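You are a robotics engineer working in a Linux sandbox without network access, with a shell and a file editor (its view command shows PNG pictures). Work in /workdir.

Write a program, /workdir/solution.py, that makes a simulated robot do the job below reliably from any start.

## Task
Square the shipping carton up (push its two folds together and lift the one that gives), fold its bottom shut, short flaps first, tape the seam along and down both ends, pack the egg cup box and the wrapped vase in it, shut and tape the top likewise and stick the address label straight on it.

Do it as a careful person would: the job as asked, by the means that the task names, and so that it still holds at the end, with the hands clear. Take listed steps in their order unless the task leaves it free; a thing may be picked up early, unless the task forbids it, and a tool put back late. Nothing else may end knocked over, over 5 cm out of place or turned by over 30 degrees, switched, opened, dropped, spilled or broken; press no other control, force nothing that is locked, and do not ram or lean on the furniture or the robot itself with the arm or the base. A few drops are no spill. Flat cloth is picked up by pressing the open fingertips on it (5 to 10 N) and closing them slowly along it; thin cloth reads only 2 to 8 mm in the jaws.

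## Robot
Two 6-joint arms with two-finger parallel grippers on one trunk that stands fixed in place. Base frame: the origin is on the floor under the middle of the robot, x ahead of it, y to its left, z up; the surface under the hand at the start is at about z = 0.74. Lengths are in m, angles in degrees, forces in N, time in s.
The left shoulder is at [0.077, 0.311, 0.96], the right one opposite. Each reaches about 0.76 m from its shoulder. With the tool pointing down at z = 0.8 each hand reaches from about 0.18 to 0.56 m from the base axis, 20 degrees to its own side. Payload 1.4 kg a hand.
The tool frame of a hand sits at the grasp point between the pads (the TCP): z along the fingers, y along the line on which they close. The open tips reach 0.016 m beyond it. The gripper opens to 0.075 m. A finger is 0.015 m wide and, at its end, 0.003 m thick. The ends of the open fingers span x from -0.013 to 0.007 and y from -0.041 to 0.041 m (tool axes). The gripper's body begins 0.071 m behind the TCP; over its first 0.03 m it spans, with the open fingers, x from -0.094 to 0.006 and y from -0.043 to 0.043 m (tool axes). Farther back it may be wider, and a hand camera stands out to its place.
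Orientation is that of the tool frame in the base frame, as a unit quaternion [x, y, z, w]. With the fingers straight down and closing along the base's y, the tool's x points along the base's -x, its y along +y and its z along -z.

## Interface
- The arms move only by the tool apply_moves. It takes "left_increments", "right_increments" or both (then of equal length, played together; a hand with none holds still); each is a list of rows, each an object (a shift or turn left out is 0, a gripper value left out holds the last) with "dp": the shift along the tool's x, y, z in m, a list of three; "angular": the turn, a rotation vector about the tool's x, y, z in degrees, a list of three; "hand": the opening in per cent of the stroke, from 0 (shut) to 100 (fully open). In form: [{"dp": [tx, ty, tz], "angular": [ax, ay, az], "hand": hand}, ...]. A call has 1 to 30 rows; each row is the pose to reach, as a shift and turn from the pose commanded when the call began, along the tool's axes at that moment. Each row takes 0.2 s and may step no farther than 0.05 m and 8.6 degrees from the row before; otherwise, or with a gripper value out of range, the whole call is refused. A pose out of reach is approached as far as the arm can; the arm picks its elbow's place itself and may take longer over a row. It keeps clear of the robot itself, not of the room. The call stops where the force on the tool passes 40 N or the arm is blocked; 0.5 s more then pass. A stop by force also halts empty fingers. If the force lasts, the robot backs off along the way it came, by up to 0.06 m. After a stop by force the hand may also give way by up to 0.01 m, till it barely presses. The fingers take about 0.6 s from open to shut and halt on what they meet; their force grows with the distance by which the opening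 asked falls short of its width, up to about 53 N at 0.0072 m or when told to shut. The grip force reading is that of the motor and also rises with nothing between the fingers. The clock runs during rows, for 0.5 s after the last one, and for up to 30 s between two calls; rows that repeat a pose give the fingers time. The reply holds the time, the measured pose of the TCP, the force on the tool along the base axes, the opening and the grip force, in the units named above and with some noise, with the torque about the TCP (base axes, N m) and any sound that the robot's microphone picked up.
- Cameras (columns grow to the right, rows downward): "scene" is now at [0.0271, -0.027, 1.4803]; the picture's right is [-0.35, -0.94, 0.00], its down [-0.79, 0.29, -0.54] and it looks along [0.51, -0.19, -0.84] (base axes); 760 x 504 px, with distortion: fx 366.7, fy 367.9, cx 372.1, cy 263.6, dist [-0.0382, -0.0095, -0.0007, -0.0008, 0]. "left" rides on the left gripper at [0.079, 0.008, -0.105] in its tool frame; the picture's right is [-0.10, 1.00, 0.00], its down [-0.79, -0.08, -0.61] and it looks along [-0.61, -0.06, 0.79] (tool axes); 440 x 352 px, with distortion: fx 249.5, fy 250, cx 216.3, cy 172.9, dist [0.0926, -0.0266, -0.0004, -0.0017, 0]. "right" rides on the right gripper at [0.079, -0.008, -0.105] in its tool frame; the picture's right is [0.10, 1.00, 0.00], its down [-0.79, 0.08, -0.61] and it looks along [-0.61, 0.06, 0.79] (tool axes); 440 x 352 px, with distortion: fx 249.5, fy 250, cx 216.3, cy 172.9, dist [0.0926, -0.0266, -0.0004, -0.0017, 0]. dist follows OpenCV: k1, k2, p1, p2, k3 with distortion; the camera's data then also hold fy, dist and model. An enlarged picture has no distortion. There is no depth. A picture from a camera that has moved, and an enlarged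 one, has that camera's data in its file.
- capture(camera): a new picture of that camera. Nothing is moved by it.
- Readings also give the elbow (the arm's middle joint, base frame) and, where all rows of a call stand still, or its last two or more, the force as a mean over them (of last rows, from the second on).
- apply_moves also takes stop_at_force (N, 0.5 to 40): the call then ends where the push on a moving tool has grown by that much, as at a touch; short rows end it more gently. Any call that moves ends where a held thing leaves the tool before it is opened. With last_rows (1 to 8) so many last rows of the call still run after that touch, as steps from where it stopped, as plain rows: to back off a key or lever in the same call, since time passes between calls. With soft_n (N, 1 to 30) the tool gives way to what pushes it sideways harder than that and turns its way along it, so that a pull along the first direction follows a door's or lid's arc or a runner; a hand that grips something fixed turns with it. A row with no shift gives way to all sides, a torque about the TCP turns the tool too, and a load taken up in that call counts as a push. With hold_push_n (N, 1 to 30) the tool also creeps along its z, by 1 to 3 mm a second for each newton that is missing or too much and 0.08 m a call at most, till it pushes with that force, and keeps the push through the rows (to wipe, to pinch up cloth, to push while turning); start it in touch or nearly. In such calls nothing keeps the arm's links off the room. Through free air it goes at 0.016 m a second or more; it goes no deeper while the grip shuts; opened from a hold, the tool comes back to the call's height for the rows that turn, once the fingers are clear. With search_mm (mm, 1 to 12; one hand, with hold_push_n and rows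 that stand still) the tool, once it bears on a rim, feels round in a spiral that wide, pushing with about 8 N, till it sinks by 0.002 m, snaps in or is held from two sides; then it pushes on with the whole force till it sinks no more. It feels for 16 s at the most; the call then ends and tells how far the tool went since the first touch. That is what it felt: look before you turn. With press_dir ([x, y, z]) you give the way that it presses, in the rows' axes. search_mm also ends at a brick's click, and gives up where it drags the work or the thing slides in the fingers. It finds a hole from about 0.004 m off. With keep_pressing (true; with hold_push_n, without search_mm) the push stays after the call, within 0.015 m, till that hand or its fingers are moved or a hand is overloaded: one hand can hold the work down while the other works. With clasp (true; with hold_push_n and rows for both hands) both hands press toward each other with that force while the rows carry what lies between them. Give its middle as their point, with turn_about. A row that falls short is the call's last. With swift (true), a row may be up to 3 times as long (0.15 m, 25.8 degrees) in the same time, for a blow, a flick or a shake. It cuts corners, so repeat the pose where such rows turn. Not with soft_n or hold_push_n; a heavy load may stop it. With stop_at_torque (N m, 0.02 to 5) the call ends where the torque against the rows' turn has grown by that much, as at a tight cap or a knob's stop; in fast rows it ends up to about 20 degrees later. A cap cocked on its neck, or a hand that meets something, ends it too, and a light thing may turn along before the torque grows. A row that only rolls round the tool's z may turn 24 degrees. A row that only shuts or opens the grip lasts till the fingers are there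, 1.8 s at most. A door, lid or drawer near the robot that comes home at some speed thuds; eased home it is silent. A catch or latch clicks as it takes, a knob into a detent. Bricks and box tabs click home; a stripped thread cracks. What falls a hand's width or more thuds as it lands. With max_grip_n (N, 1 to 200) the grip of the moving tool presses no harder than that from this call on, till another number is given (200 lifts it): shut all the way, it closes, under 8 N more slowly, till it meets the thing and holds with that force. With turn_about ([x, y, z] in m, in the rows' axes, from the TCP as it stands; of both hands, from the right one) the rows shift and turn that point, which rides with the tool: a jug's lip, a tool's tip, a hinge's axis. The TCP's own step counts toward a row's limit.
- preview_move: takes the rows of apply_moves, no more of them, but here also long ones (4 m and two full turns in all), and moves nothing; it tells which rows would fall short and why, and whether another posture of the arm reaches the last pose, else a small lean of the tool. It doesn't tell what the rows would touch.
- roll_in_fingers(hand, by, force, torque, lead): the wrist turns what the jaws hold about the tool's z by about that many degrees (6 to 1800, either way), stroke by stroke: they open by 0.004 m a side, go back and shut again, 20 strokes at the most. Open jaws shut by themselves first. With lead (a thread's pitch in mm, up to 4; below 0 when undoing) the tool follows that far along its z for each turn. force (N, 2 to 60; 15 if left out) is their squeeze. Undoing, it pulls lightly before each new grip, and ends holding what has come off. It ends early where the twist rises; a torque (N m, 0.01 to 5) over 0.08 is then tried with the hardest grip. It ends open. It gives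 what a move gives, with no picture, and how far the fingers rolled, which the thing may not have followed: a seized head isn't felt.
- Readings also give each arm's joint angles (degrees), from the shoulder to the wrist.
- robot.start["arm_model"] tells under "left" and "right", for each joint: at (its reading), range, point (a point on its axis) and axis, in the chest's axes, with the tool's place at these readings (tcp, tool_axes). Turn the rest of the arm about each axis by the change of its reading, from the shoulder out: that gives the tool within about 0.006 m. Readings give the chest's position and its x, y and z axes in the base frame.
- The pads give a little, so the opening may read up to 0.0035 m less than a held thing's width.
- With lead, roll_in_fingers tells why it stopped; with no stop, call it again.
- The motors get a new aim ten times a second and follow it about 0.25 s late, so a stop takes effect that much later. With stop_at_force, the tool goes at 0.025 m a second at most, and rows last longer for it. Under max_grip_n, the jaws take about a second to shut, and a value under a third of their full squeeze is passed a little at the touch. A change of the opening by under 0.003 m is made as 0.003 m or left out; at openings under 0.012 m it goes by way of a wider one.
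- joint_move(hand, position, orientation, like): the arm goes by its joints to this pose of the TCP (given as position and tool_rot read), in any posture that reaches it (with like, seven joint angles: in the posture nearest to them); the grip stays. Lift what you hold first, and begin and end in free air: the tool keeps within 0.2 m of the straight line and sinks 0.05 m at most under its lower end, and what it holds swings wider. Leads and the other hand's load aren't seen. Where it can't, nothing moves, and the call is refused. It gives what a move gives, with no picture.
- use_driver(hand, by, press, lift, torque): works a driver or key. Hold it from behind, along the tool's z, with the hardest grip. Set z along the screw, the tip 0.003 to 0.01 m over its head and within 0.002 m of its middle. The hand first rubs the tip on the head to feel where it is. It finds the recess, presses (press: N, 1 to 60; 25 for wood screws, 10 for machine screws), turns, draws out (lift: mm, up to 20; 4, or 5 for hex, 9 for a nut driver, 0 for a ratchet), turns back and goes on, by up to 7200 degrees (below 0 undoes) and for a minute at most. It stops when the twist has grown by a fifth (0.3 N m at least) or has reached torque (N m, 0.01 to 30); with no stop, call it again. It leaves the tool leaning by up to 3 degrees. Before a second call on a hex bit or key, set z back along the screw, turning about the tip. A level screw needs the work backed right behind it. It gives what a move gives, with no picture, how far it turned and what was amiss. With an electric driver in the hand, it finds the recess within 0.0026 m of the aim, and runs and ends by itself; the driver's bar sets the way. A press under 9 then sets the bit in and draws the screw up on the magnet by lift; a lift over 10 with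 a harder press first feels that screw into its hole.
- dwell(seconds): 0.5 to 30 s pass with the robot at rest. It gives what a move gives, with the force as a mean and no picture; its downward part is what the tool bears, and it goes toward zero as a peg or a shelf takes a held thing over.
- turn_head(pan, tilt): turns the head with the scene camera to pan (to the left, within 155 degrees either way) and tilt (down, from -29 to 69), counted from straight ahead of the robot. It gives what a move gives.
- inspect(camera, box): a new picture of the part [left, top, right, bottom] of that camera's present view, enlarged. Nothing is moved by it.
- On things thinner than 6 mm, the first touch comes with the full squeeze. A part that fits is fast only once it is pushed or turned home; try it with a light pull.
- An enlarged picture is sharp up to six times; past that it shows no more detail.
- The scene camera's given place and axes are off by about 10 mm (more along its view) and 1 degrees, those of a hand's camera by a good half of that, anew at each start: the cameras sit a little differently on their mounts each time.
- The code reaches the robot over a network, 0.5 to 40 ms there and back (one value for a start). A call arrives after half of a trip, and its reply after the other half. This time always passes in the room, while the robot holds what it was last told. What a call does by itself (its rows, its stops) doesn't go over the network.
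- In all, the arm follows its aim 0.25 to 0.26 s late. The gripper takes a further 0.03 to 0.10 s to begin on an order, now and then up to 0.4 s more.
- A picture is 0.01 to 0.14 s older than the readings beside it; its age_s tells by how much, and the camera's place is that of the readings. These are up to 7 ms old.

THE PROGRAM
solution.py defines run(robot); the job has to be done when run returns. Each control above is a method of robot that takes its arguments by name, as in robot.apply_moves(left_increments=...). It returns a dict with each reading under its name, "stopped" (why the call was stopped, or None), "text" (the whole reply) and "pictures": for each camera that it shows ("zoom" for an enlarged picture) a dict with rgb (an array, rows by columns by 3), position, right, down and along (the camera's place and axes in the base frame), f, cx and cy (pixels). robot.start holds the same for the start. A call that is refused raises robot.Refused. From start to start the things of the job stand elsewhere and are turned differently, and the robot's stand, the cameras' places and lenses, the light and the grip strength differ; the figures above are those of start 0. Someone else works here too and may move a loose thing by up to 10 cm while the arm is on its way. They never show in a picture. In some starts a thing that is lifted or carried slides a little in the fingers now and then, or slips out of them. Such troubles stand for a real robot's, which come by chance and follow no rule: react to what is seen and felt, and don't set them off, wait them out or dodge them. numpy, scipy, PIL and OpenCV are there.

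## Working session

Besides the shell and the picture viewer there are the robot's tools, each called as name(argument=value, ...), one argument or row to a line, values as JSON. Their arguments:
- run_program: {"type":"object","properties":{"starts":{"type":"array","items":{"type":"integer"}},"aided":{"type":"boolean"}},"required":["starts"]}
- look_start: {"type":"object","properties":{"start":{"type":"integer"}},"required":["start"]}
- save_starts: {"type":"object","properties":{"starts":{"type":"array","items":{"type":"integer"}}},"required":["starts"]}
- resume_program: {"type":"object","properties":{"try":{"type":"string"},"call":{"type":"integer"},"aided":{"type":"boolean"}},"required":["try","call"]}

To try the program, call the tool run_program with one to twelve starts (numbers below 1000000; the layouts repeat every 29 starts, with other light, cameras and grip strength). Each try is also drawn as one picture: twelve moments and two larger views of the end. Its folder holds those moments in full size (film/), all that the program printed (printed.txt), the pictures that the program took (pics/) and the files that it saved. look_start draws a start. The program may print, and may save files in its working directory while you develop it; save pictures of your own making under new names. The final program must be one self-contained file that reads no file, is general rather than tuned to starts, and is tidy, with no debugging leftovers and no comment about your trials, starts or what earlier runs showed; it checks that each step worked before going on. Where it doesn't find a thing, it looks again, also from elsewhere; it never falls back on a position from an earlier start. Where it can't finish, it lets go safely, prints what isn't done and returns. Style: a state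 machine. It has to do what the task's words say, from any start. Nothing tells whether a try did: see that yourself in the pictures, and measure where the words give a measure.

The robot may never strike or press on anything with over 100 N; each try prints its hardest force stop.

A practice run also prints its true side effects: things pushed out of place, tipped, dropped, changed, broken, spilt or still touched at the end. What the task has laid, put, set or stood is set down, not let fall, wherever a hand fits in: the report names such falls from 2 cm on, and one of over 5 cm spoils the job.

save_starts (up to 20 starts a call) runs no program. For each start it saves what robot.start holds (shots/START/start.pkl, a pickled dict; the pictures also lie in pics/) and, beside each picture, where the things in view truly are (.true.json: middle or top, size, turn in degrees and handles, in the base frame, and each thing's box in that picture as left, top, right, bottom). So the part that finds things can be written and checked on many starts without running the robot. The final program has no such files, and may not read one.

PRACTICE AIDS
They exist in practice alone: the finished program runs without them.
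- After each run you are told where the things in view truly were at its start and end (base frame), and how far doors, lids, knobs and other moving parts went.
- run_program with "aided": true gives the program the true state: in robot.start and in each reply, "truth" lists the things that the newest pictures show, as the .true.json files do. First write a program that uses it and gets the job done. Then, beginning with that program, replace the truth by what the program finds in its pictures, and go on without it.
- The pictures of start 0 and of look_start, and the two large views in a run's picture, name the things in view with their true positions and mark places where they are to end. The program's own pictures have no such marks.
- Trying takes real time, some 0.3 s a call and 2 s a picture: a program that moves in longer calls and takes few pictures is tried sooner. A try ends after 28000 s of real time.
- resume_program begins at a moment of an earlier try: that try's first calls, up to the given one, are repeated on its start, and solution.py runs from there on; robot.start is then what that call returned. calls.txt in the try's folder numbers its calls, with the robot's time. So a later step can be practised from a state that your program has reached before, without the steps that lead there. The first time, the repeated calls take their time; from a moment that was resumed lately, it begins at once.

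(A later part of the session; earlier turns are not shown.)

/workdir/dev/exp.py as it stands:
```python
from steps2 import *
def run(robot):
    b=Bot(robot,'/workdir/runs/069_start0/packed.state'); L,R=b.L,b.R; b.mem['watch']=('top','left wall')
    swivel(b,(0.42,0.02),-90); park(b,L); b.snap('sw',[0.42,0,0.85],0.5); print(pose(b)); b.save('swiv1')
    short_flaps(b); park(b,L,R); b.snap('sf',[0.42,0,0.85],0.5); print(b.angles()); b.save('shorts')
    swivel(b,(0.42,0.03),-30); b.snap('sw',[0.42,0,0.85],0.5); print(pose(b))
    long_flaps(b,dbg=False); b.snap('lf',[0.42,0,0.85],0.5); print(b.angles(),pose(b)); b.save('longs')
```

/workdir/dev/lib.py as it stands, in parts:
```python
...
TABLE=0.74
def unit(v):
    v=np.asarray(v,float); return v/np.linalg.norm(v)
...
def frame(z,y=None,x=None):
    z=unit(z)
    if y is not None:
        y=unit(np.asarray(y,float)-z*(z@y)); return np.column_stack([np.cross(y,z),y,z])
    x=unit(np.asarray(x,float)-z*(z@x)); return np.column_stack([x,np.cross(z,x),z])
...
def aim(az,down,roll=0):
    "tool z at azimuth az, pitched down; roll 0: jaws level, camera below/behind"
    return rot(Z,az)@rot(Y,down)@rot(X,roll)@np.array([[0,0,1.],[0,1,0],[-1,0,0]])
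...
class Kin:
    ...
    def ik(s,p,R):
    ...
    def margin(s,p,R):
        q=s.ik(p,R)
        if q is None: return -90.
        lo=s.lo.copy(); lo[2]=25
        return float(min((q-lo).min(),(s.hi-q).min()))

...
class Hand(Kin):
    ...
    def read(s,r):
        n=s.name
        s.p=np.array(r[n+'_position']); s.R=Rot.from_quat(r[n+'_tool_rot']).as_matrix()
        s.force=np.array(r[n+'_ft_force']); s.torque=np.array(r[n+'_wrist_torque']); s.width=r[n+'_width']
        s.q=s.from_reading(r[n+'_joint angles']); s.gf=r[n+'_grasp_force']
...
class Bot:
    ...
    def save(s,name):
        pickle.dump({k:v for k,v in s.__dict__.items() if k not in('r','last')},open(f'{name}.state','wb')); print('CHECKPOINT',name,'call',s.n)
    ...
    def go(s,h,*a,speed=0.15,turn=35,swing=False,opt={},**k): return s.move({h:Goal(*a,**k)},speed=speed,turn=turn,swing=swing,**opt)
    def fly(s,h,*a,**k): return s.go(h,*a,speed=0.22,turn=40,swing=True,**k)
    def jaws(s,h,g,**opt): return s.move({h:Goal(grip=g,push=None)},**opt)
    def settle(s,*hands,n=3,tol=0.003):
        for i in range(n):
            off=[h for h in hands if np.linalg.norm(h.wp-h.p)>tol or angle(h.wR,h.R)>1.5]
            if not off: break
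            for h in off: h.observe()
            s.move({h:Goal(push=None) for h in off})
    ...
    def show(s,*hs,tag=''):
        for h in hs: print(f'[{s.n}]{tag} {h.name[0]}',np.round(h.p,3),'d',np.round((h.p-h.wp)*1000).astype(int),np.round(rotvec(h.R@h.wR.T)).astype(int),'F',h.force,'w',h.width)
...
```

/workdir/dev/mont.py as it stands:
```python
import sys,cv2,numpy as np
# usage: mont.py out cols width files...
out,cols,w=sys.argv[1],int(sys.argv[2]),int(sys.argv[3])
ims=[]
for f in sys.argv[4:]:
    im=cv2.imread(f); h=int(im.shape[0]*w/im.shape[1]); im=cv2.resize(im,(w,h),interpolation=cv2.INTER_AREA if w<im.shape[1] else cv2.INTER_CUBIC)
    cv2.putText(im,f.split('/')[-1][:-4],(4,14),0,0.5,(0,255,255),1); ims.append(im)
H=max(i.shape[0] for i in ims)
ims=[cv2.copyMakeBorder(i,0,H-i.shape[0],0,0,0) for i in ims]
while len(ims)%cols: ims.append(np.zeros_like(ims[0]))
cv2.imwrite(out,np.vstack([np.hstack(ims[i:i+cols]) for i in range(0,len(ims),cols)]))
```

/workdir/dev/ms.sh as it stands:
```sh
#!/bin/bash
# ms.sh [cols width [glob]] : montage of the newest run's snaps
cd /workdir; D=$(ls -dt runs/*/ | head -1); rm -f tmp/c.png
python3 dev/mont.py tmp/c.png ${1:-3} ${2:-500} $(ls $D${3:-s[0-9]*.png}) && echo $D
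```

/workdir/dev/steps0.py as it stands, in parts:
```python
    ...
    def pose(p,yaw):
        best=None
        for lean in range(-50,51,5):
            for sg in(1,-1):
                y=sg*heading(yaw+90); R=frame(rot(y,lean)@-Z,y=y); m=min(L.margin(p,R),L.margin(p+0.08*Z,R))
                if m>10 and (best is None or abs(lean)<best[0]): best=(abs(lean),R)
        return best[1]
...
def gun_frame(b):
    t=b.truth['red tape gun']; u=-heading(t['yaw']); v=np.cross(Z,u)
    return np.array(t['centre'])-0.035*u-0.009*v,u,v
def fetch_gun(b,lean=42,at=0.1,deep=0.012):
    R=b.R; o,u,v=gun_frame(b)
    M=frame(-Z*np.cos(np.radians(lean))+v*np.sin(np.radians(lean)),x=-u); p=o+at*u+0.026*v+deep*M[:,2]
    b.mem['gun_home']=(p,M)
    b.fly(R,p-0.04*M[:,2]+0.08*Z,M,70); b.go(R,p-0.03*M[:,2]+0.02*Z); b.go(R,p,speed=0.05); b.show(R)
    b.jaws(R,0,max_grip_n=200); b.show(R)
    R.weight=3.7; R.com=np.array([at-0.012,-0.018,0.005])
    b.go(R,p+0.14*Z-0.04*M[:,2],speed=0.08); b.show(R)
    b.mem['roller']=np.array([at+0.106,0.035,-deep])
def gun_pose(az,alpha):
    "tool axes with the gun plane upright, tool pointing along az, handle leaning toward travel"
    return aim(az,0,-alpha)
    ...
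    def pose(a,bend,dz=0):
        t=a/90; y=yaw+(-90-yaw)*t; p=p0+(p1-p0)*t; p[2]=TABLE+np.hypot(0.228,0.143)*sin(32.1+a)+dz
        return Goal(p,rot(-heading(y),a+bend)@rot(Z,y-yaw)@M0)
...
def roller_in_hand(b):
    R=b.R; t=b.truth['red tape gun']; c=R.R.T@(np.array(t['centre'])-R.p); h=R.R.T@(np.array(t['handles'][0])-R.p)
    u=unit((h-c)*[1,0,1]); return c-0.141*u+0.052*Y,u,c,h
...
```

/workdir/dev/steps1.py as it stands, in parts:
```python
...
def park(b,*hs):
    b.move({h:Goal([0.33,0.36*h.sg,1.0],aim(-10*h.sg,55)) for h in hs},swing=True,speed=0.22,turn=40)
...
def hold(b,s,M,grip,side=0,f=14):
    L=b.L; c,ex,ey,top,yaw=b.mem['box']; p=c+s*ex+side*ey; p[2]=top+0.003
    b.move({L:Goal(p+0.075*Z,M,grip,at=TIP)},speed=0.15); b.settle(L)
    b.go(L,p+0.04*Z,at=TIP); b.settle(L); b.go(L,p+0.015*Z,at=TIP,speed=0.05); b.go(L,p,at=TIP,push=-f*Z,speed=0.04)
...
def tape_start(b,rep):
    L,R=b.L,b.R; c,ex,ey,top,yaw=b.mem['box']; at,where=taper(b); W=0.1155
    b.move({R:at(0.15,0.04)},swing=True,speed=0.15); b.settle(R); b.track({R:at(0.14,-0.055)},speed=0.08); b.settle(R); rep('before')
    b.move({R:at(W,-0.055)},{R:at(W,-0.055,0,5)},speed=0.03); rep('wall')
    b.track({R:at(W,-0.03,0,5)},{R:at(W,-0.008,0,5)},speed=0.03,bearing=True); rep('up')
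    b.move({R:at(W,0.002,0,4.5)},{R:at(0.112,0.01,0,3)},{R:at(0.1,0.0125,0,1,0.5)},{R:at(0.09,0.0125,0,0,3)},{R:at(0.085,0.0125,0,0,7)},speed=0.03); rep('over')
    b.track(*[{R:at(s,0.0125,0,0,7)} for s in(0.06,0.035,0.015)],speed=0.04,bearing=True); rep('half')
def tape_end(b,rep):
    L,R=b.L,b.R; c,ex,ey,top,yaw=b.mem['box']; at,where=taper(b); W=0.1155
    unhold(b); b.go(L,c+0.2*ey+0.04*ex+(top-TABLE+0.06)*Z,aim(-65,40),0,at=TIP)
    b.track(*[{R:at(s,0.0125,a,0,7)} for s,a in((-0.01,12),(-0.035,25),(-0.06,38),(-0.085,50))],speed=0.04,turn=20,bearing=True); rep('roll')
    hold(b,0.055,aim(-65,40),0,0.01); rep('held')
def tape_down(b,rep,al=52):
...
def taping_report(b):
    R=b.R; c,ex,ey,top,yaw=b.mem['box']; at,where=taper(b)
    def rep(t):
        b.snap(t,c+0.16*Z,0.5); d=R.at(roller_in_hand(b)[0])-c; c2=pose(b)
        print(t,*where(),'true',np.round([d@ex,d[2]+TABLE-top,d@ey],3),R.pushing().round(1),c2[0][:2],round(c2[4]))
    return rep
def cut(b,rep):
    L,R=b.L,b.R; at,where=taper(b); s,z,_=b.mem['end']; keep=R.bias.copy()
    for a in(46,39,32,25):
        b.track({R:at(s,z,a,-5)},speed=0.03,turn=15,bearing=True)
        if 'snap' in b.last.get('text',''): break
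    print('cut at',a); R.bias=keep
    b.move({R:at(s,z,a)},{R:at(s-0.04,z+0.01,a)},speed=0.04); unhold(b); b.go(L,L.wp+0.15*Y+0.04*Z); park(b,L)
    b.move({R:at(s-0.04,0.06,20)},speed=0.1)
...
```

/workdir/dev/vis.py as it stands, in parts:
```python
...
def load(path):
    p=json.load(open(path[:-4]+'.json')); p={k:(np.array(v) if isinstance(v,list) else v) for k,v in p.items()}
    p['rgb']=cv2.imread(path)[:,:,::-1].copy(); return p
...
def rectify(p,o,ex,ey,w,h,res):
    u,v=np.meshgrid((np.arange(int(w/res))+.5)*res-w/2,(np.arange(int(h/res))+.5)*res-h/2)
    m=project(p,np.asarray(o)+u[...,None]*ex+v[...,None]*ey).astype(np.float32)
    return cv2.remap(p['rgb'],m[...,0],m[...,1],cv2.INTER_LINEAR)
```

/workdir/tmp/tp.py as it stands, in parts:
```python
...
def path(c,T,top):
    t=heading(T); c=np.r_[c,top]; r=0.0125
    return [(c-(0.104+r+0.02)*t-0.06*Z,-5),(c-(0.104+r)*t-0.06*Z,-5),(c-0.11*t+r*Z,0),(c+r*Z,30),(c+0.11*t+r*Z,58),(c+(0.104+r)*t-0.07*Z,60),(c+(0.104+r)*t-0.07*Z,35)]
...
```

View /workdir/runs/059_start0/s256_half.png

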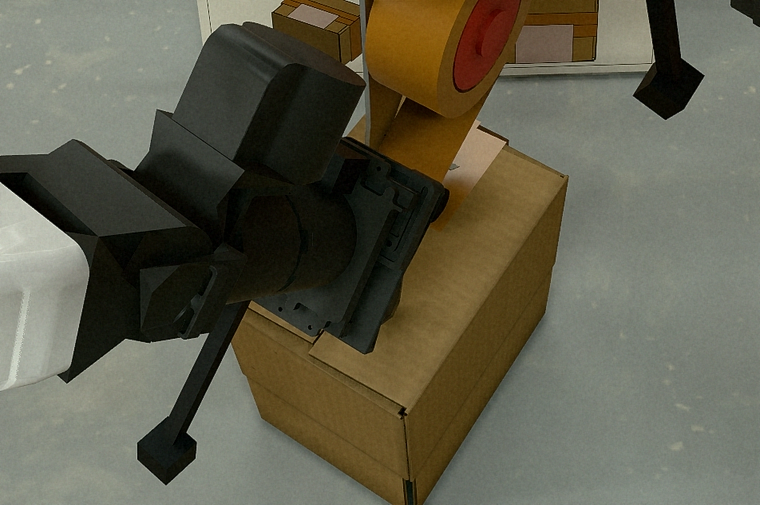

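```bash
cd /workdir; cat >> dev/steps2.py <<'E'
def gun_back(b,dbg=False):
    R=b.R; p,M=b.mem['gun_home']; R.bias*=0; v=unit(M[:,2]*[1,1,0])
    b.fly(R,[0.45,-0.3,1.1],gun_pose(30,0)); b.fly(R,p+0.08*Z-0.06*M[:,2]-0.02*v,M); b.settle(R)
    b.go(R,p+0.06*Z-0.04*v,speed=0.04); b.jaws(R,0,max_grip_n=8); R.weight=1.5
    b.go(R,p+0.03*Z-0.03*v,speed=0.03); R.weight=0; R.bias*=0
    b.go(R,p+0.004*Z-0.02*v,speed=0.03); b.show(R); b.jaws(R,70,max_grip_n=200); b.go(R,p-0.05*M[:,2]+0.02*Z,speed=0.05); b.go(R,p-0.09*M[:,2]+0.06*Z); park(b,R)
    b.snap('home',p,0.5); print(b.tr('red tape gun'))
def tape(b):
    L,R=b.L,b.R; b.mem['box']=c,ex,ey,top,yaw=pose(b); R.bias*=0
    b.snap('gun',[0.55,-0.4,0.75],0.5); fetch_gun(b); b.fly(R,[0.5,-0.25,1.05],gun_pose(40,0)); b.settle(R); b.snap('gun',R.p+0.04*Y-0.1*Z,0.5)
    if not getattr(b,'dry',0): b.mem['roller'],b.mem['u']=roller_in_hand(b)[:2]
    print(b.mem['roller'],b.mem['u'])
    hold(b,-0.05,aim(yaw,50),60); b.save('gun')
    rep=taping_report(b); quiet=lambda t:None
    tape_start(b,quiet); rep('half'); tape_end(b,quiet); rep('held'); tape_down(b,quiet); rep('down'); cut(b,rep); gun_back(b)
    b.snap('taped',c+0.05*Z,0.4)
E
cat >> dev/exp.py <<'E'
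    tape(b); b.save('taped2')
E
python3 dev/dry.py 2>&1 | grep '^line\|dry\|Err' | cut -c1-200| tail -18
```

```text
  File "/workdir/dev/dry.py", line 28, in <module>
    exp.run(Fake()); print('dry ok')
    if q1 is None: raise RuntimeError('unreachable %s %s'%(h.name,p1))
RuntimeError: unreachable right [ 0.659  -0.4542  0.8698]
```

```bash
cd /workdir; ls runs/006_start0 runs/006_start0/pics; ls -d runs/006_* | wc -l; ls -d runs/00[1-7]_* | sed 's/_start.*//' | uniq -c; head -c 600 runs/006_start1/printed.txt; ls shots/1 shots/1/pics; ls tmp | head -50
```

```text
12
      1 runs/003
      1 runs/004
      1 runs/005
     12 runs/006
      1 runs/007
shots/1:
pics
start.pkl

shots/1/pics:
000_left.json
000_left.png
000_left.true.json
000_right.json
000_right.png
000_right.true.json
000_scene.json
000_scene.png
000_scene.true.json
a.png
b.png
blk.py
c.png
err
fr.py
fric.log
joints.log
log.json
m.py
m0.png
m18.png
m27.png
m9.png
s025_A.png
s026_C.png
s027_A12_8.png
s027_C.png
s029_A.png
s029_C.png
s030_C.png
s031_A.png
s031_C.png
s033_A18_8.png
s033_C.png
s034_C.png
s035_C.png
s037_press.png
s037_roll.png
s038_C.png
s039_A25_8.png
s039_roll.png
s039_up.png
s041_C.png
s041_roll.png
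s041_up.png
s042_C.png
s043_press.png
s043_up.png
s045_A40_8.png
s045_roll.png
s047_C.png
s047_up.png
s049_press.png
s051_A40_0.png
s051_roll.png
s053_C.png
s053_up.png
s057_A40_15.png
s059_C.pngls: cannot access 'runs/006_start0': No such file or directory
ls: cannot access 'runs/006_start0/pics': No such file or directory
```

```bash
cd /workdir; ls -d runs/006_*; ls runs/006_start1 runs/006_start1/pics; python3 - <<'E'
import json
for i in range(29):
    T={}
    for cam in('scene','left','right'):
        for t in json.load(open(f'shots/{i}/pics/000_{cam}.true.json'))['things']: T[t['name']]=t
    def f(n):
        t=T.get(n)
        return '%5.2f %5.2f %4d'%(*t['centre'][:2],t['yaw']) if t else ' '*16
    print('%2d'%i,'|'.join(f(n) for n in('shipping carton','egg cup box','wrapped vase','label feeder','address label','red tape gun')))
E
```

```text
runs/006_start1
runs/006_start11
runs/006_start14
runs/006_start18
runs/006_start19
runs/006_start2
runs/006_start22
runs/006_start23
runs/006_start26
runs/006_start3
runs/006_start4
runs/006_start8
runs/006_start1:
calls.txt
film
film.png
pics
printed.txt
solution.py
truth.json

runs/006_start1/pics:
000_left.json
000_left.png
000_right.json
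000_right.png
000_scene.json
000_scene.png
004_scene.json
004_scene.png
005_zoom.json
005_zoom.png
006_zoom.json
006_zoom.png
 0  0.42 -0.01 -100| 0.43  0.18  -57| 0.60  0.14    7| 0.34 -0.34  -76| 0.32 -0.35  -76| 0.59 -0.41  114
 1                 | 0.33  0.20   35| 0.55  0.22 -168| 0.46 -0.31  -94| 0.43 -0.31  -94|                
 2                 | 0.46  0.31  -47| 0.64  0.29  -44| 0.48 -0.27  -66| 0.46 -0.28  -66|                
 3  0.38  0.11  -62| 0.61  0.07  -48| 0.53  0.31   -8| 0.48 -0.25  -94| 0.45 -0.25  -94|                
 4  0.49  0.05 -115| 0.27  0.15   38| 0.48  0.30  -72| 0.37 -0.27 -122| 0.35 -0.25 -122| 0.69 -0.30   97
 5  0.41  0.05 -106| 0.39  0.23  174| 0.55  0.29   92| 0.42 -0.29  -69| 0.40 -0.29  -69|                
 6                 | 0.39  0.19  121| 0.58  0.26   35| 0.37 -0.35  -78| 0.34 -0.35  -78|                
 7  0.50  0.10  -82| 0.36  0.28    3| 0.54  0.33  -61| 0.41 -0.28 -101| 0.38 -0.28 -101|                
 8  0.50  0.05  -82| 0.55  0.25    0| 0.70  0.06   71| 0.54 -0.33  -97| 0.51 -0.33  -97|                
 9  0.44  0.01  -73| 0.36  0.19   15| 0.53  0.26   42| 0.49 -0.34  -78| 0.46 -0.34  -78|                
10  0.45  0.06  -88| 0.45  0.23 -111| 0.60  0.26 -113| 0.44 -0.28 -106| 0.42 -0.27 -106|                
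11  0.30  0.06  -13| 0.36  0.27   95| 0.60  0.22  -48| 0.39 -0.28 -110| 0.37 -0.27 -110|                
12  0.50  0.05 -104| 0.53  0.28 -112| 0.64  0.23  -83| 0.42 -0.27 -117| 0.39 -0.26 -117|                
13  0.45  0.05  -70| 0.41  0.30  102| 0.53  0.33 -139| 0.46 -0.29  -88| 0.43 -0.29  -88|                
14                 | 0.43  0.34 -148| 0.58  0.31  -15| 0.46 -0.27  -58| 0.43 -0.29  -58|                
15  0.42 -0.00 -103| 0.48  0.16 -175| 0.60  0.18   80| 0.39 -0.32  -98| 0.36 -0.32  -98| 0.56 -0.42  102
16  0.49  0.03  -78| 0.30  0.18 -130| 0.48  0.29   62| 0.47 -0.34  -81| 0.45 -0.35  -81|                
17  0.46  0.04  -74| 0.38  0.22  103| 0.59  0.21   24| 0.47 -0.33 -109| 0.45 -0.32 -109|                
18                 | 0.46  0.15 -177| 0.61  0.17   83| 0.41 -0.33  -94| 0.39 -0.33  -94|                
19                 | 0.41  0.18  115| 0.62  0.22   57| 0.40 -0.37 -108| 0.37 -0.36 -108| 0.65 -0.44   73
20                 | 0.54  0.18 -159| 0.68  0.14 -114| 0.38 -0.33 -106| 0.36 -0.33 -106|                
21  0.42  0.07 -127| 0.45  0.31   74| 0.61  0.33   83| 0.38 -0.26  -73| 0.35 -0.27  -73|                
22  0.44 -0.06   23| 0.51  0.19  -20| 0.64  0.32  -45| 0.51 -0.29  -92| 0.48 -0.29  -92|                
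23                 | 0.70  0.18  -89| 0.36  0.33  170| 0.52 -0.21  -84| 0.50 -0.21  -84|                
24  0.46  0.09  -97| 0.47  0.29   46| 0.63  0.26  -90| 0.37 -0.28 -115| 0.35 -0.27 -115|                
25  0.49  0.04 -106| 0.48  0.25  -19| 0.59  0.33  103| 0.43 -0.33 -103| 0.41 -0.33 -103|                
26  0.50  0.15  -67| 0.51  0.34   75| 0.69  0.34  -55| 0.52 -0.23  -92| 0.49 -0.23  -92|                
27  0.44  0.09  -99| 0.45  0.29  144| 0.60  0.31  -64| 0.41 -0.26  -86| 0.39 -0.26  -86|                
28  0.34  0.06  -70| 0.57  0.19 -115| 0.51  0.33  -64| 0.37 -0.25  -71| 0.35 -0.26  -71|                
```

```bash
cd /workdir; cat dev/vis.py; python3 dev/mont.py tmp/c.png 3 560 runs/006_start{14,22,26,23,8,2}/pics/004_scene.png; cat runs/006_start14/truth.json | head -c 300
```

```text
import numpy as np, cv2, json
def load(path):
    p=json.load(open(path[:-4]+'.json')); p={k:(np.array(v) if isinstance(v,list) else v) for k,v in p.items()}
    p['rgb']=cv2.imread(path)[:,:,::-1].copy(); return p
def project(p,P):
    d=np.asarray(P,float)-p['position']; z=d@p['along']; x=d@p['right']/z; y=d@p['down']/z
    if 'dist' in p:
        k1,k2,p1,p2,k3=p['dist']; r=x*x+y*y; g=1+r*(k1+r*(k2+r*k3))
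        x,y=x*g+2*p1*x*y+p2*(r+2*x*x),y*g+p1*(r+2*y*y)+2*p2*x*y
    return np.stack([p['cx']+p['f']*x,p['cy']+p.get('fy',p['f'])*y],-1)
def rectify(p,o,ex,ey,w,h,res):
    u,v=np.meshgrid((np.arange(int(w/res))+.5)*res-w/2,(np.arange(int(h/res))+.5)*res-h/2)
    m=project(p,np.asarray(o)+u[...,None]*ex+v[...,None]*ey).astype(np.float32)
    return cv2.remap(p['rgb'],m[...,0],m[...,1],cv2.INTER_LINEAR)
{"egg cup box": {"name": "egg cup box", "centre": [0.427, 0.344, 0.763], "size": [0.1, 0.054, 0.046], "yaw": -148.0, "tilt": 0, "foot_top_z": [0.74, 0.786]}, "shipping carton inside": {"name": "shipping carton inside", "top": [0.408, 0.143, 0.813], "size": [0.188, 0.128], "yaw": -129.0}, "wrapped va[ WARN:0@0.024] global loadsave.cpp:275 findDecoder imread_('runs/006_start22/pics/004_scene.png'): can't open/read file: check file path/integrity
Traceback (most recent call last):
  File "/workdir/dev/mont.py", line 6, in <module>
    im=cv2.imread(f); h=int(im.shape[0]*w/im.shape[1]); im=cv2.resize(im,(w,h),interpolation=cv2.INTER_AREA if w<im.shape[1] else cv2.INTER_CUBIC)
                            ^^^^^^^^
AttributeError: 'NoneType' object has no attribute 'shape'
```

View /workdir/tmp/c.png

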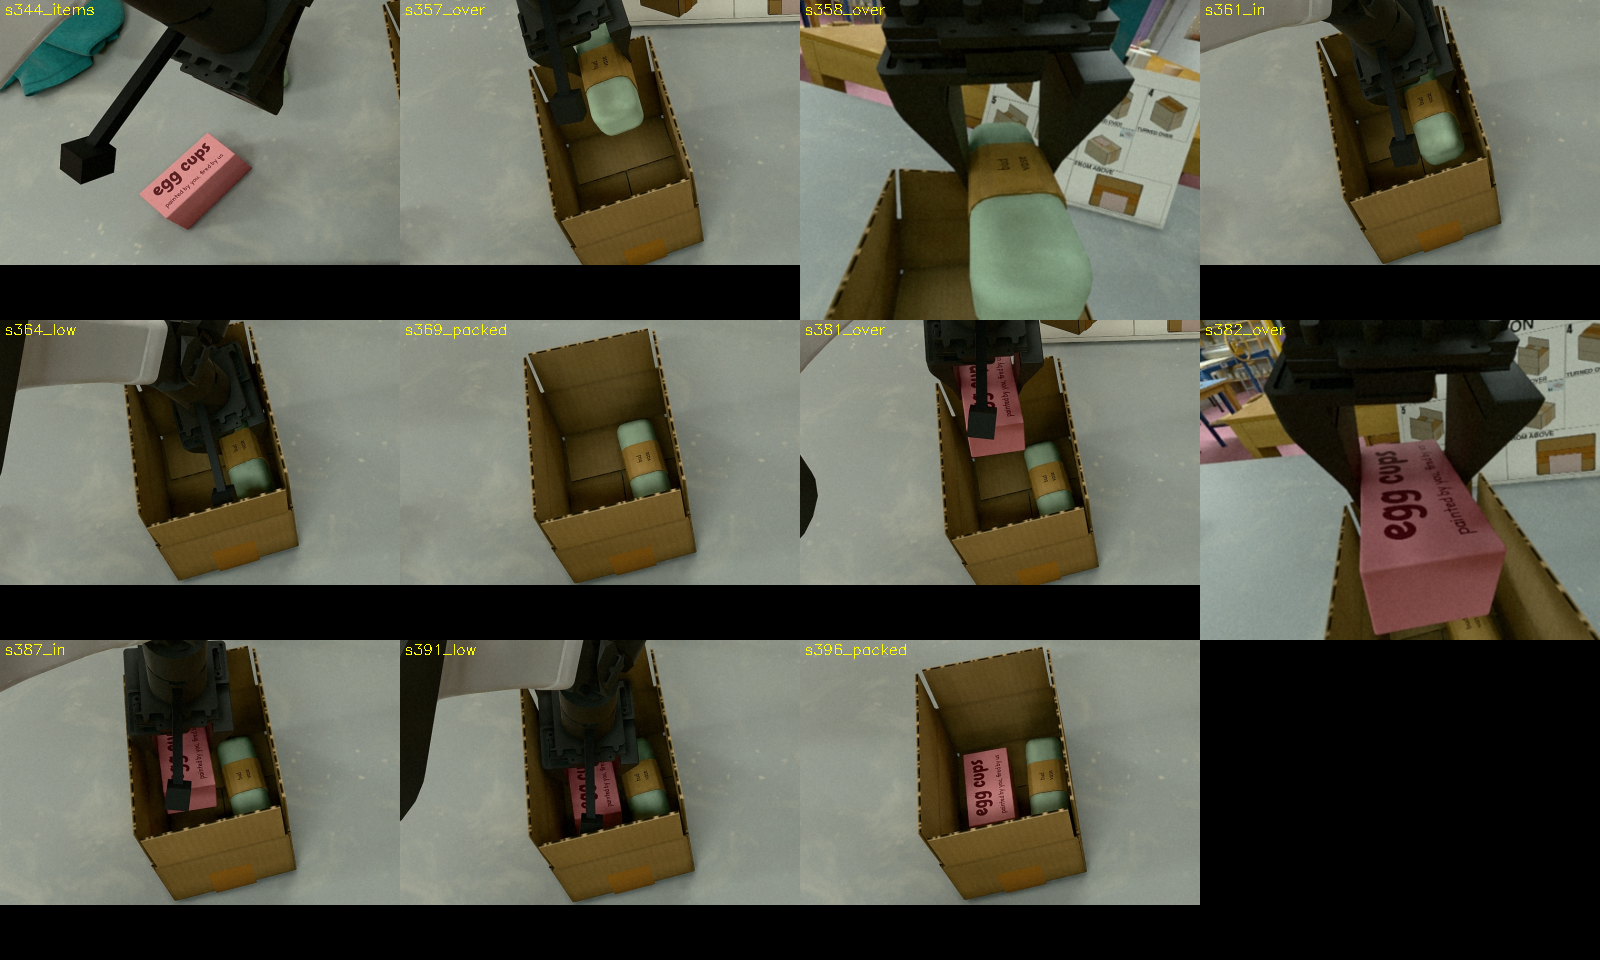

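```bash
cd /workdir; rm tmp/c.png; python3 dev/mont.py tmp/c.png 3 520 $(for s in 14 22 26 23 8 2; do ls runs/006_start$s/pics/*_scene.png | tail -1; done); ls tmp/c.png
```

```text
tmp/c.png
```

View /workdir/tmp/c.png

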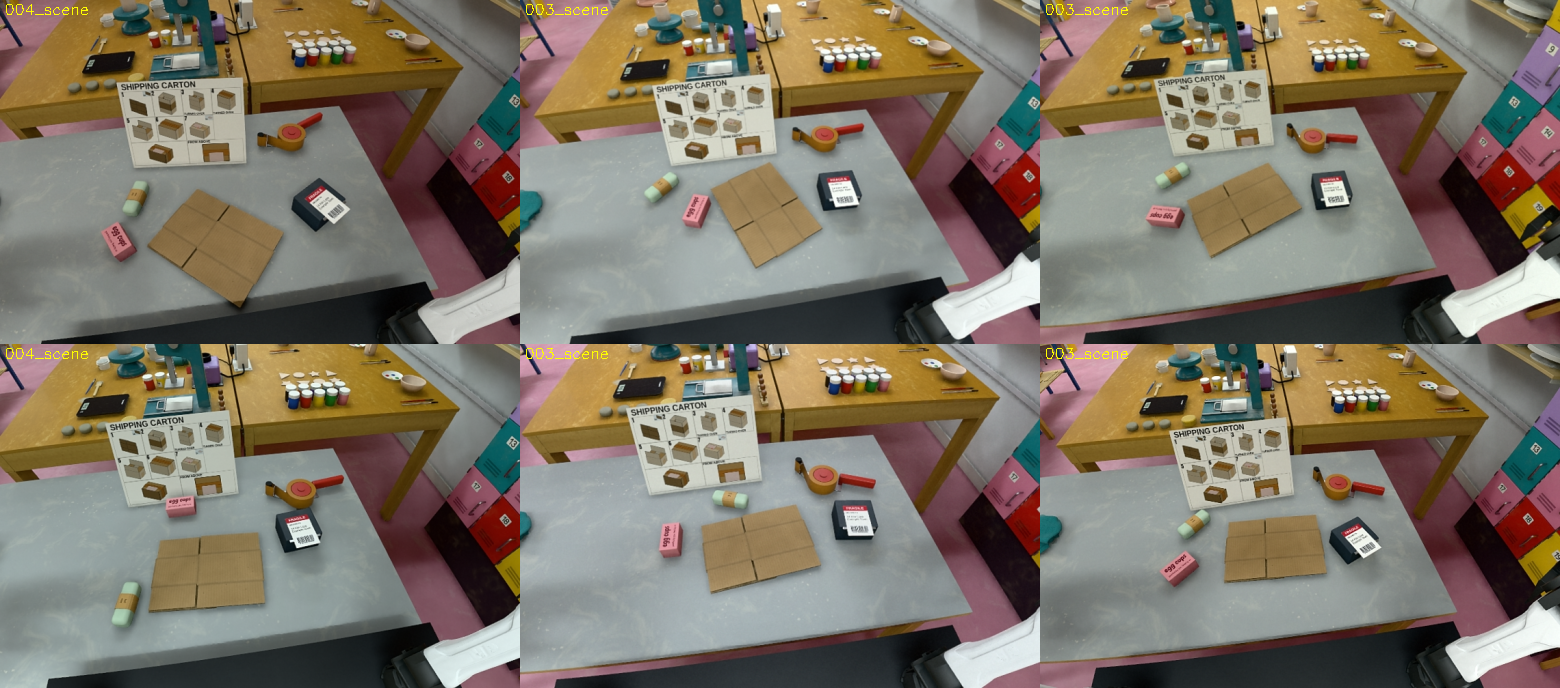

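```bash
cd /workdir; python3 - <<'E'
s=open('dev/steps0.py').read()
s=s.replace("b.fly(R,p-0.04*M[:,2]+0.08*Z,M,70); b.go(R,p-0.03*M[:,2]+0.02*Z); b.go(R,p,speed=0.05)","b.fly(R,p-0.1*M[:,2]+0.03*Z,M,70); b.go(R,p-0.04*M[:,2]+0.005*Z); b.settle(R); b.go(R,p,speed=0.05)")
s=s.replace("b.go(R,p+0.14*Z-0.04*M[:,2],speed=0.08)","b.go(R,p+0.08*Z-0.08*M[:,2],speed=0.08)")
open('dev/steps0.py','w').write(s)
s=open('dev/steps2.py').read()
s=s.replace("p+0.08*Z-0.06*M[:,2]-0.02*v","p+0.07*Z-0.07*M[:,2]-0.02*v").replace("p-0.09*M[:,2]+0.06*Z); park(b,R)","p-0.11*M[:,2]+0.04*Z); park(b,R)")
open('dev/steps2.py','w').write(s)
E
python3 dev/dry.py 2>&1 | grep '^line\|dry\|Err' | cut -c1-200| tail -18
```

```text
  File "/workdir/dev/dry.py", line 28, in <module>
    exp.run(Fake()); print('dry ok')
    if q1 is None: raise RuntimeError('unreachable %s %s'%(h.name,p1))
RuntimeError: unreachable right [ 0.659  -0.4542  0.7948]
```

```bash
cd /workdir; cat > tmp/t2.py <<'E'
import sys,glob; sys.path.insert(0,'/workdir/dev')
from vis import *
ims=[]
for s in(1,2,3,4,8,11,14,18,19,22,23,26):
    p=load(sorted(glob.glob(f'runs/006_start{s}/pics/*_scene.png'))[-1])
    res=0.002; im=rectify(p,[0.55,-0.35,0.785],np.array([0,-1,0]),np.array([-1,0,0]),0.64,0.8,res)[:,:,::-1].copy()
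    c=(int((0.3-0.03)/res),int((0.95-0.06)/res))
    for r in(0.47,0.62,0.68,0.745): cv2.circle(im,c,int(r/res),(255,255,0),1)
    cv2.putText(im,str(s),(5,15),0,0.5,(0,255,255)); ims.append(im[:,20:290])
cv2.imwrite('tmp/c.png',np.vstack([np.hstack(ims[:6]),np.hstack(ims[6:])]))
E
python3 tmp/t2.py
```

```text
(no output)
```

View /workdir/tmp/c.png

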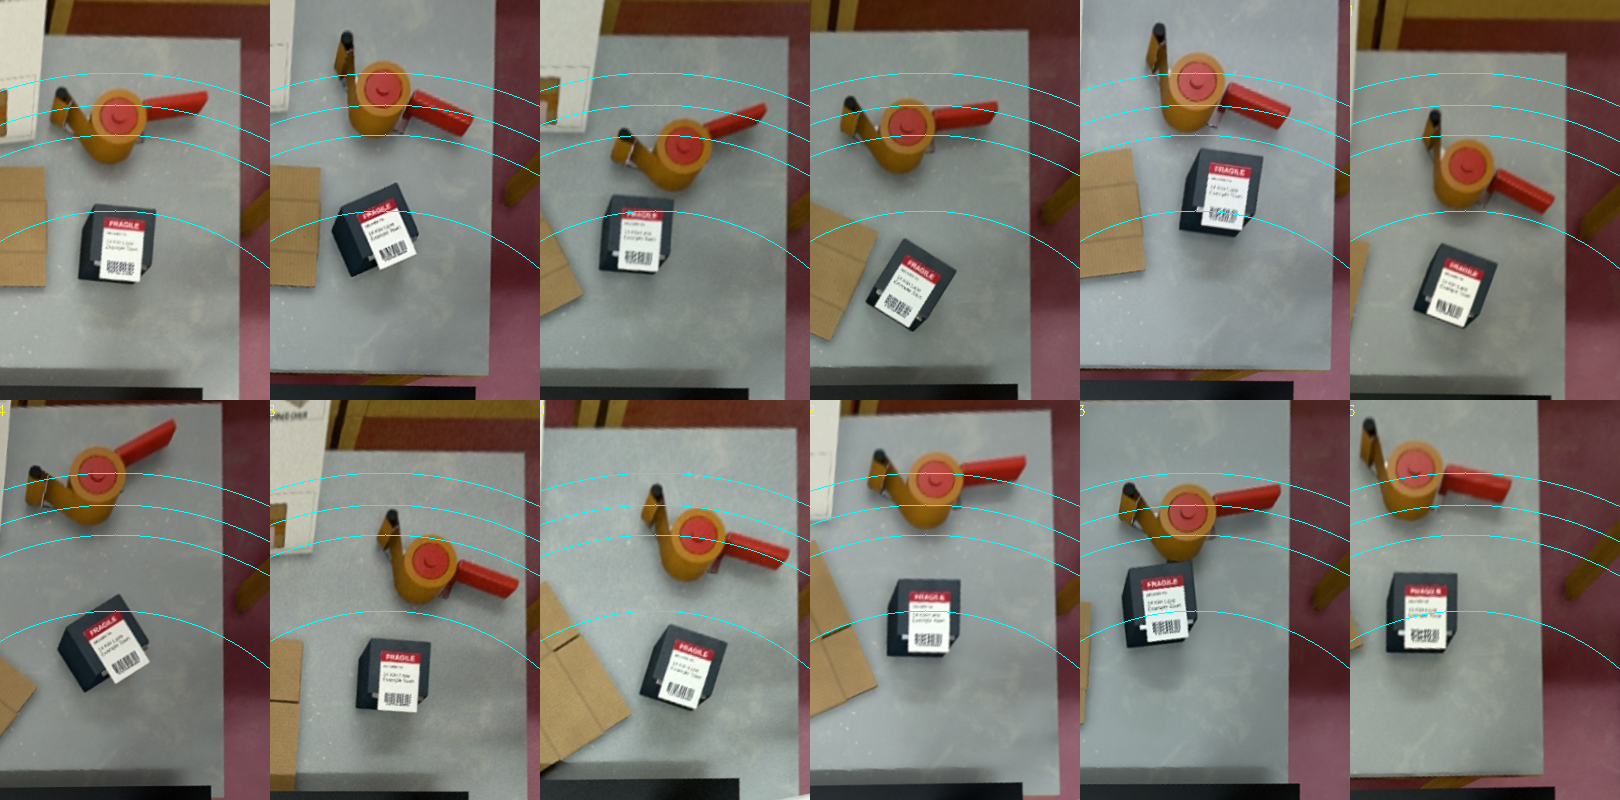

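```bash
cd /workdir
cat >> dev/steps2.py <<'E'
def handle_grasp(o,u,v,at,g,lam,opening,depth):
    "tool pose whose lower fingertip passes the handle just above the table"
    w=-Z*cos(g)+v*sin(g); y=v*cos(g)+Z*sin(g); z=cos(lam)*w+sin(lam)*u; M=frame(z,x=-u)
    mid=o+at*u+0.026*v; mid[2]=TABLE+0.029; half=0.01*cos(g)+0.016*sin(g)
    p=mid+(opening/2-half-0.006)*y+(depth-0.016)*z
    low=(p+0.016*z-(opening/2+0.003)*y)[2]; p[2]+=max(0,TABLE+0.001-low)
    return p,M
def nudge_gun(b,by=0.05):
    R=b.R; o,u,v=gun_frame(b); best=None
    for g in range(40,73,4):
        for lam in range(-30,31,10):
            for at in(0.09,0.12,0.15):
                p,M=handle_grasp(o,u,v,at,g,lam,0.06,0.012); q=R.ik(p,M)
                if q is not None and q[2]>24 and R.margin(p,M)>-2:
                    cost=-M[2,2]-0.002*abs(lam)
                    if best is None or cost>best[0]: best=(cost,p,M,g,lam,at)
    _,p,M,g,lam,at=best; print('nudge',g,lam,at); z=M[:,2]; d=unit((R.base-p)*[1,1,0])
    b.fly(R,p-0.09*z+0.04*Z,M,80); b.go(R,p-0.035*z+0.003*Z); b.settle(R); b.go(R,p,speed=0.04); b.show(R)
    b.jaws(R,0,max_grip_n=12); b.show(R); b.snap('nudge',p,0.4)
    b.go(R,p+by*d,speed=0.05,push=1.3*d); b.show(R); b.go(R); b.jaws(R,80,max_grip_n=200); b.go(R,R.wp-0.04*z+0.005*Z,speed=0.08); b.go(R,R.wp-0.05*z+0.04*Z); park(b,R)
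    b.snap('nudged',p,0.4); print(b.tr('red tape gun'))
    if getattr(b,'dry',0): b.truth['red tape gun']['centre']=list(np.array(b.truth['red tape gun']['centre'])+by*d)
E
sed -i "s/b.snap('gun',\[0.55,-0.4,0.75\],0.5); fetch_gun(b)/b.snap('gun',[0.55,-0.4,0.75],0.5); nudge_gun(b); fetch_gun(b)/" dev/steps2.py
python3 dev/dry.py 2>&1 | grep '^line\|dry\|Err\|nudge' | cut -c1-200| tail -18
```

```text
nudge 40 10 0.09
dry ok
```

resume_program(
  try="069_start0",
  call=396,
  aided=true,
)

```text
start 0: the program crashed; ended at 767 s after 95 calls; force stops 0; side effects: none; picture: runs/070_start0/film.png
truly, at the start (base frame, m): shipping carton middle [0.418, -0.008, 0.742], turned -100.0 degrees; egg cup box middle [0.435, 0.176, 0.763], turned -57.0 degrees; shipping carton inside top [0.372, 0.001, 0.813], turned -100.0 degrees; wrapped vase middle [0.605, 0.137, 0.762], turned 7.0 degrees; address label middle [0.317, -0.351, 0.815], turned -76.0 degrees; shipping carton back bottom flap middle [0.305, -0.129, 0.751], turned to 0.0 degrees (shut 90.0, open 0.0); shipping carton back wall middle [0.393, -0.146, 0.751], turned to 178.0 degrees (shut 90.0, open 0.0); shipping carton front bottom flap middle [0.331, 0.008, 0.742], turned to 0.0 degrees (shut 90.0, open 0.0); shipping carton left bottom flap middle [0.34, 0.037, 0.748], turned to 0.0 degrees (shut 90.0, open 0.0); shipping carton back top flap middle [0.48, -0.162, 0.751], turned to 0.0 degrees (shut 90.0, open 0.0); label feeder middle [0.342, -0.344, 0.777], turned -76.0 degrees; shipping carton left wall middle [0.424, 0.022, 0.748], turned to 2.0 degrees (shut 90.0, open 0.0); shipping carton front top flap middle [0.506, -0.024, 0.742], turned to 0.0 degrees (shut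 90.0, open 0.0); shipping carton left top flap middle [0.507, 0.006, 0.748], turned to 0.0 degrees (shut 90.0, open 0.0); red tape gun middle [0.593, -0.413, 0.769], turned 114.0 degrees
truly, at the end (base frame, m): shipping carton middle [0.378, -0.024, 0.795], turned 148.0 degrees; egg cup box middle [0.441, 0.052, 0.77], turned -35.0 degrees; wrapped vase middle [0.403, -0.007, 0.769], turned -34.0 degrees; address label middle [0.317, -0.351, 0.815], turned -76.0 degrees; label feeder middle [0.342, -0.344, 0.777], turned -76.0 degrees; shipping carton right top flap middle [0.36, 0.073, 0.846], turned to 87.3 degrees (shut 90.0, open 0.0); shipping carton back top flap middle [0.439, 0.074, 0.87], turned to 53.0 degrees (shut 90.0, open 0.0); shipping carton right wall middle [0.33, 0.092, 0.795], turned to 89.6 degrees (shut 90.0, open 0.0); shipping carton back wall middle [0.454, 0.098, 0.795], turned to 90.4 degrees (shut 90.0, open 0.0); red tape gun middle [0.64, -0.383, 0.769], turned 125.0 degrees; shipping carton front top flap middle [0.393, 0.0, 0.87], turned to 51.4 degrees (shut 90.0, open 0.0); shipping carton left top flap middle [0.472, 0.001, 0.846], turned to 87.1 degrees (shut 90.0, open 0.0); shipping carton left wall middle [0.502, -0.018, 0.795], turned to 89.6 degrees (shut 90.0, open 0.0)
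truly, parts that move: shipping carton back bottom flap turns from 90 (shut) to 0 (open) degrees: 0 at the start, 0 to 90.2 on the way, 90 at the end; shipping carton back wall turns from 90 (shut) to 0 (open) degrees: 178 at the start, 90.4 to 178 on the way, 90.4 at the end; shipping carton front bottom flap turns from 90 (shut) to 0 (open) degrees: 0 at the start, 0 to 90.2 on the way, 90 at the end; shipping carton left bottom flap turns from 90 (shut) to 0 (open) degrees: 0 at the start, 0 to 89.9 on the way, 89.7 at the end; shipping carton back top flap turns from 90 (shut) to 0 (open) degrees: 0 at the start, -1.2 to 90.3 on the way, 53 at the end; shipping carton left wall turns from 90 (shut) to 0 (open) degrees: 2 at the start, 2 to 89.6 on the way, 89.6 at the end; shipping carton front top flap turns from 90 (shut) to 0 (open) degrees: 0 at the start, -2.1 to 88.9 on the way, 51.4 at the end; shipping carton left top flap turns from 90 (shut) to 0 (open) degrees: 0 at the start, -10.8 to 134.6 on the way, 87.1 at the end
-0.   ]), np.float64(0.8500000000000001), np.float64(-32.75215764853943))
back T=53 front T=51 left T=87 left wall=89 right T=87 (array([0.416, 0.037, 0.74 ]), array([ 0.8424, -0.5388, -0.    ]), array([ 0.5388,  0.8424, -0.    ]), np.float64(0.8500000000000001), np.float64(-32.60033357369024))
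CHECKPOINT longs call 475
nudge 40 10 0.09
[482] r [ 0.672 -0.437  0.788] d [ 0 -2 12] [ 0 -1  0] F [-3.6  1.6  0.4] w 0.0602
STOP stopped in row 1 (right hand): the held thing left the tool; the commanded pose is now the measured one
[483] r [ 0.677 -0.438  0.794] d [0 0 0] [0 0 0] F [-2.7  0.8  0.8] w 0.0
[485] r [ 0.617 -0.423  0.766] d [ -7   1 -10] [0 2 0] F [ 2.7 -1.5 -0.3] w 0.0
{'centre': [0.64, -0.383, 0.769], 'yaw': 125.0, 'tilt': 0, 'foot_top_z': [0.74, 0.798], 'handles': [[0.707, -0.45, 0.769]], 'size': [0.307, 0.125, 0.058]}
Traceback (most recent call last):
  File "solution.py", line 5, in run
    exp.run(robot)
    ~~~~~~~^^^^^^^
  File "/workdir/dev/exp.py", line 8, in run
    tape(b); b.save('taped2')
    ~~~~^^^
  File "/workdir/dev/steps2.py", line 48, in tape
    b.snap('gun',[0.55,-0.4,0.75],0.5); nudge_gun(b); fetch_gun(b); b.fly(R,[0.5,-0.25,1.05],gun_pose(40,0)); b.settle(R); b.snap('gun',R.p+0.04*Y-0.1*Z,0.5)
                                                      ~~~~~~~~~^^^
  File "/workdir/dev/steps0.py", line 26, in fetch_gun
    b.fly(R,p-0.1*M[:,2]+0.03*Z,M,70); b.go(R,p-0.04*M[:,2]+0.005*Z); b.settle(R); b.go(R,p,speed=0.05); b.show(R)
    ~~~~~^^^^^^^^^^^^^^^^^^^^^^^^^^^^
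  File "/workdir/dev/lib.py", line 178, in fly
    def fly(s,h,*a,**k): return s.go(h,*a,speed=0.22,turn=40,swing=True,**k)
                                ~~~~^^^^^^^^^^^^^^^^^^^^^^^^^^^^^^^^^^^^^^^^
  File "/workdir/dev/lib.py", line 177, in go
    def go(s,h,*a,speed=0.15,turn=35,swing=False,opt={},**k): return s.move({h:Goal(*a,**k)},speed=speed,turn=turn,swing=swing,**opt)
                                                                     ~~~~~~^^^^^^^^^^^^^^^^^^^^^^^^^^^^^^^^^^^^^^^^^^^^^^^^^^^^^^^^^^
  File "/workdir/dev/lib.py", line 131, in move
    if q1 is None: raise RuntimeError('unreachable %s %s'%(h.name,p1))
                   ^^^^^^^^^^^^^^^^^^^^^^^^^^^^^^^^^^^^^^^^^^^^^^^^^^^
RuntimeError: unreachable right [ 0.643  -0.4603  0.8644]
```

```bash
cd /workdir; D=$(ls -dt runs/*/ | head -1); cut -c1-150 $D/printed.txt | grep -v 'heard: rip' | head -42; dev/ms.sh 6 270
```

```text
[402] l [0.364 0.225 0.902] d [2 0 2] [ 0 -1  0] F [ 0.3  0.4 -0.8] w 0.0029
(array([0.424 , 0.0185, 0.74  ]), array([-0.0099, -1.    , -0.    ]), array([ 1.    , -0.0099,  0.    ]), np.float64(0.8500000000000001), np.float64(-
CHECKPOINT swiv1 call 409
s45 back T=1 front T=0 left T=37 left wall=87 right T=36 [0.424  0.0185 0.74  ]
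[419] l [0.417 0.097 0.9  ] d [0 0 1] [0 0 0] F [-1.8  3.4  1.7] w 0.0
[419] r [ 0.424 -0.06   0.899] d [0 0 1] [0 0 0] F [-1.5 -3.1  1. ] w 0.0
[ 0.6084 -2.3353 -2.2197] [-0.531   1.4035 -1.8633]
s90 back T=0 front T=0 left T=71 left wall=87 right T=74 [0.424  0.0185 0.74  ]
[423] l [0.418 0.076 0.872] d [ 1 -4  3] [-1 -1  0] F [-0.8 -0.1  4.2] w 0.0
[423] r [ 0.423 -0.039  0.871] d [0 4 2] [1 0 0] F [-1.1 -1.5  3.4] w 0.0
[-0.0439  0.7622 -3.3537] [-0.0635 -0.5488 -3.8486]
s135 back T=0 front T=-1 left T=119 left wall=87 right T=125 [0.424  0.0185 0.74  ]
[427] l [0.414 0.092 0.834] d [-3  3 -2] [1 1 0] F [ 0.9 -2.8  3.5] w 0.0
[427] r [ 0.421 -0.058  0.832] d [-2 -5 -4] [-2  0 -1] F [0.2 2.1 3.5] w 0.0
[-0.5648  3.3897 -1.9542] [-1.095  -3.8762 -2.3363]
slast back T=0 front T=-1 left T=134 left wall=87 right T=143 [0.424  0.0185 0.74  ]
[430] l [0.415 0.101 0.826] d [-2  3 -2] [1 1 0] F [ 1.  -2.5  3.4] w 0.0
[430] r [ 0.419 -0.064  0.824] d [-4 -3 -3] [-1  1  0] F [-2.   2.3  3.5] w 0.0
[ 0.1725  3.4823 -1.7418] [-0.1407 -4.0555 -1.9005]
sheld back T=0 front T=-2 left T=134 left wall=87 right T=144 [0.424  0.0185 0.74  ]
[432] l [0.415 0.102 0.825] d [-2  4 -3] [0 1 1] F [ 0.  -1.9  3.9] w 0.0
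[432] r [ 0.42  -0.064  0.825] d [-3 -4 -3] [-1  1  0] F [-1.   2.9  2.7] w 0.0
[-0.0041  3.6197 -1.4973] [-0.2093 -4.1783 -1.8304]
sfree back T=0 front T=-1 left T=81 left wall=87 right T=87 [0.424  0.0185 0.74  ]
[434] l [0.418 0.152 0.968] d [ 1  1 -1] [0 0 0] F [-0.4 -0.4 -1.5] w 0.0
[434] r [ 0.424 -0.115  0.969] d [1 0 0] [ 1 -1  0] F [ 0.2 -0.4 -1.5] w 0.0
[-0.5118  0.3005  0.5354] [-0.7281 -1.5258  0.0874]
back T=0 front T=-1 left T=81 left wall=87 right T=87
CHECKPOINT shorts call 436
[445] l [0.49  0.05  0.896] d [-5  3 -4] [1 1 0] F [-0.1 -1.1 -0.4] w 0.0031
(array([0.4125, 0.033 , 0.74  ]), array([ 0.841, -0.541, -0.   ]), array([ 0.541,  0.841, -0.   ]), np.float64(0.8500000000000001), np.float64(-32.752
back T=53 front T=51 left T=87 left wall=89 right T=87 (array([0.416, 0.037, 0.74 ]), array([ 0.8424, -0.5388, -0.    ]), array([ 0.5388,  0.8424, -0.
CHECKPOINT longs call 475
nudge 40 10 0.09
[482] r [ 0.672 -0.437  0.788] d [ 0 -2 12] [ 0 -1  0] F [-3.6  1.6  0.4] w 0.0602
STOP stopped in row 1 (right hand): the held thing left the tool; the commanded pose is now the measured one
[483] r [ 0.677 -0.438  0.794] d [0 0 0] [0 0 0] F [-2.7  0.8  0.8] w 0.0
[485] r [ 0.617 -0.423  0.766] d [ -7   1 -10] [0 2 0] F [ 2.7 -1.5 -0.3] w 0.0
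{'centre': [0.64, -0.383, 0.769], 'yaw': 125.0, 'tilt': 0, 'foot_top_z': [0.74, 0.798], 'handles': [[0.707, -0.45, 0.769]], 'size': [0.307, 0.125, 0.0
Traceback (most recent call last):
runs/070_start0/
```

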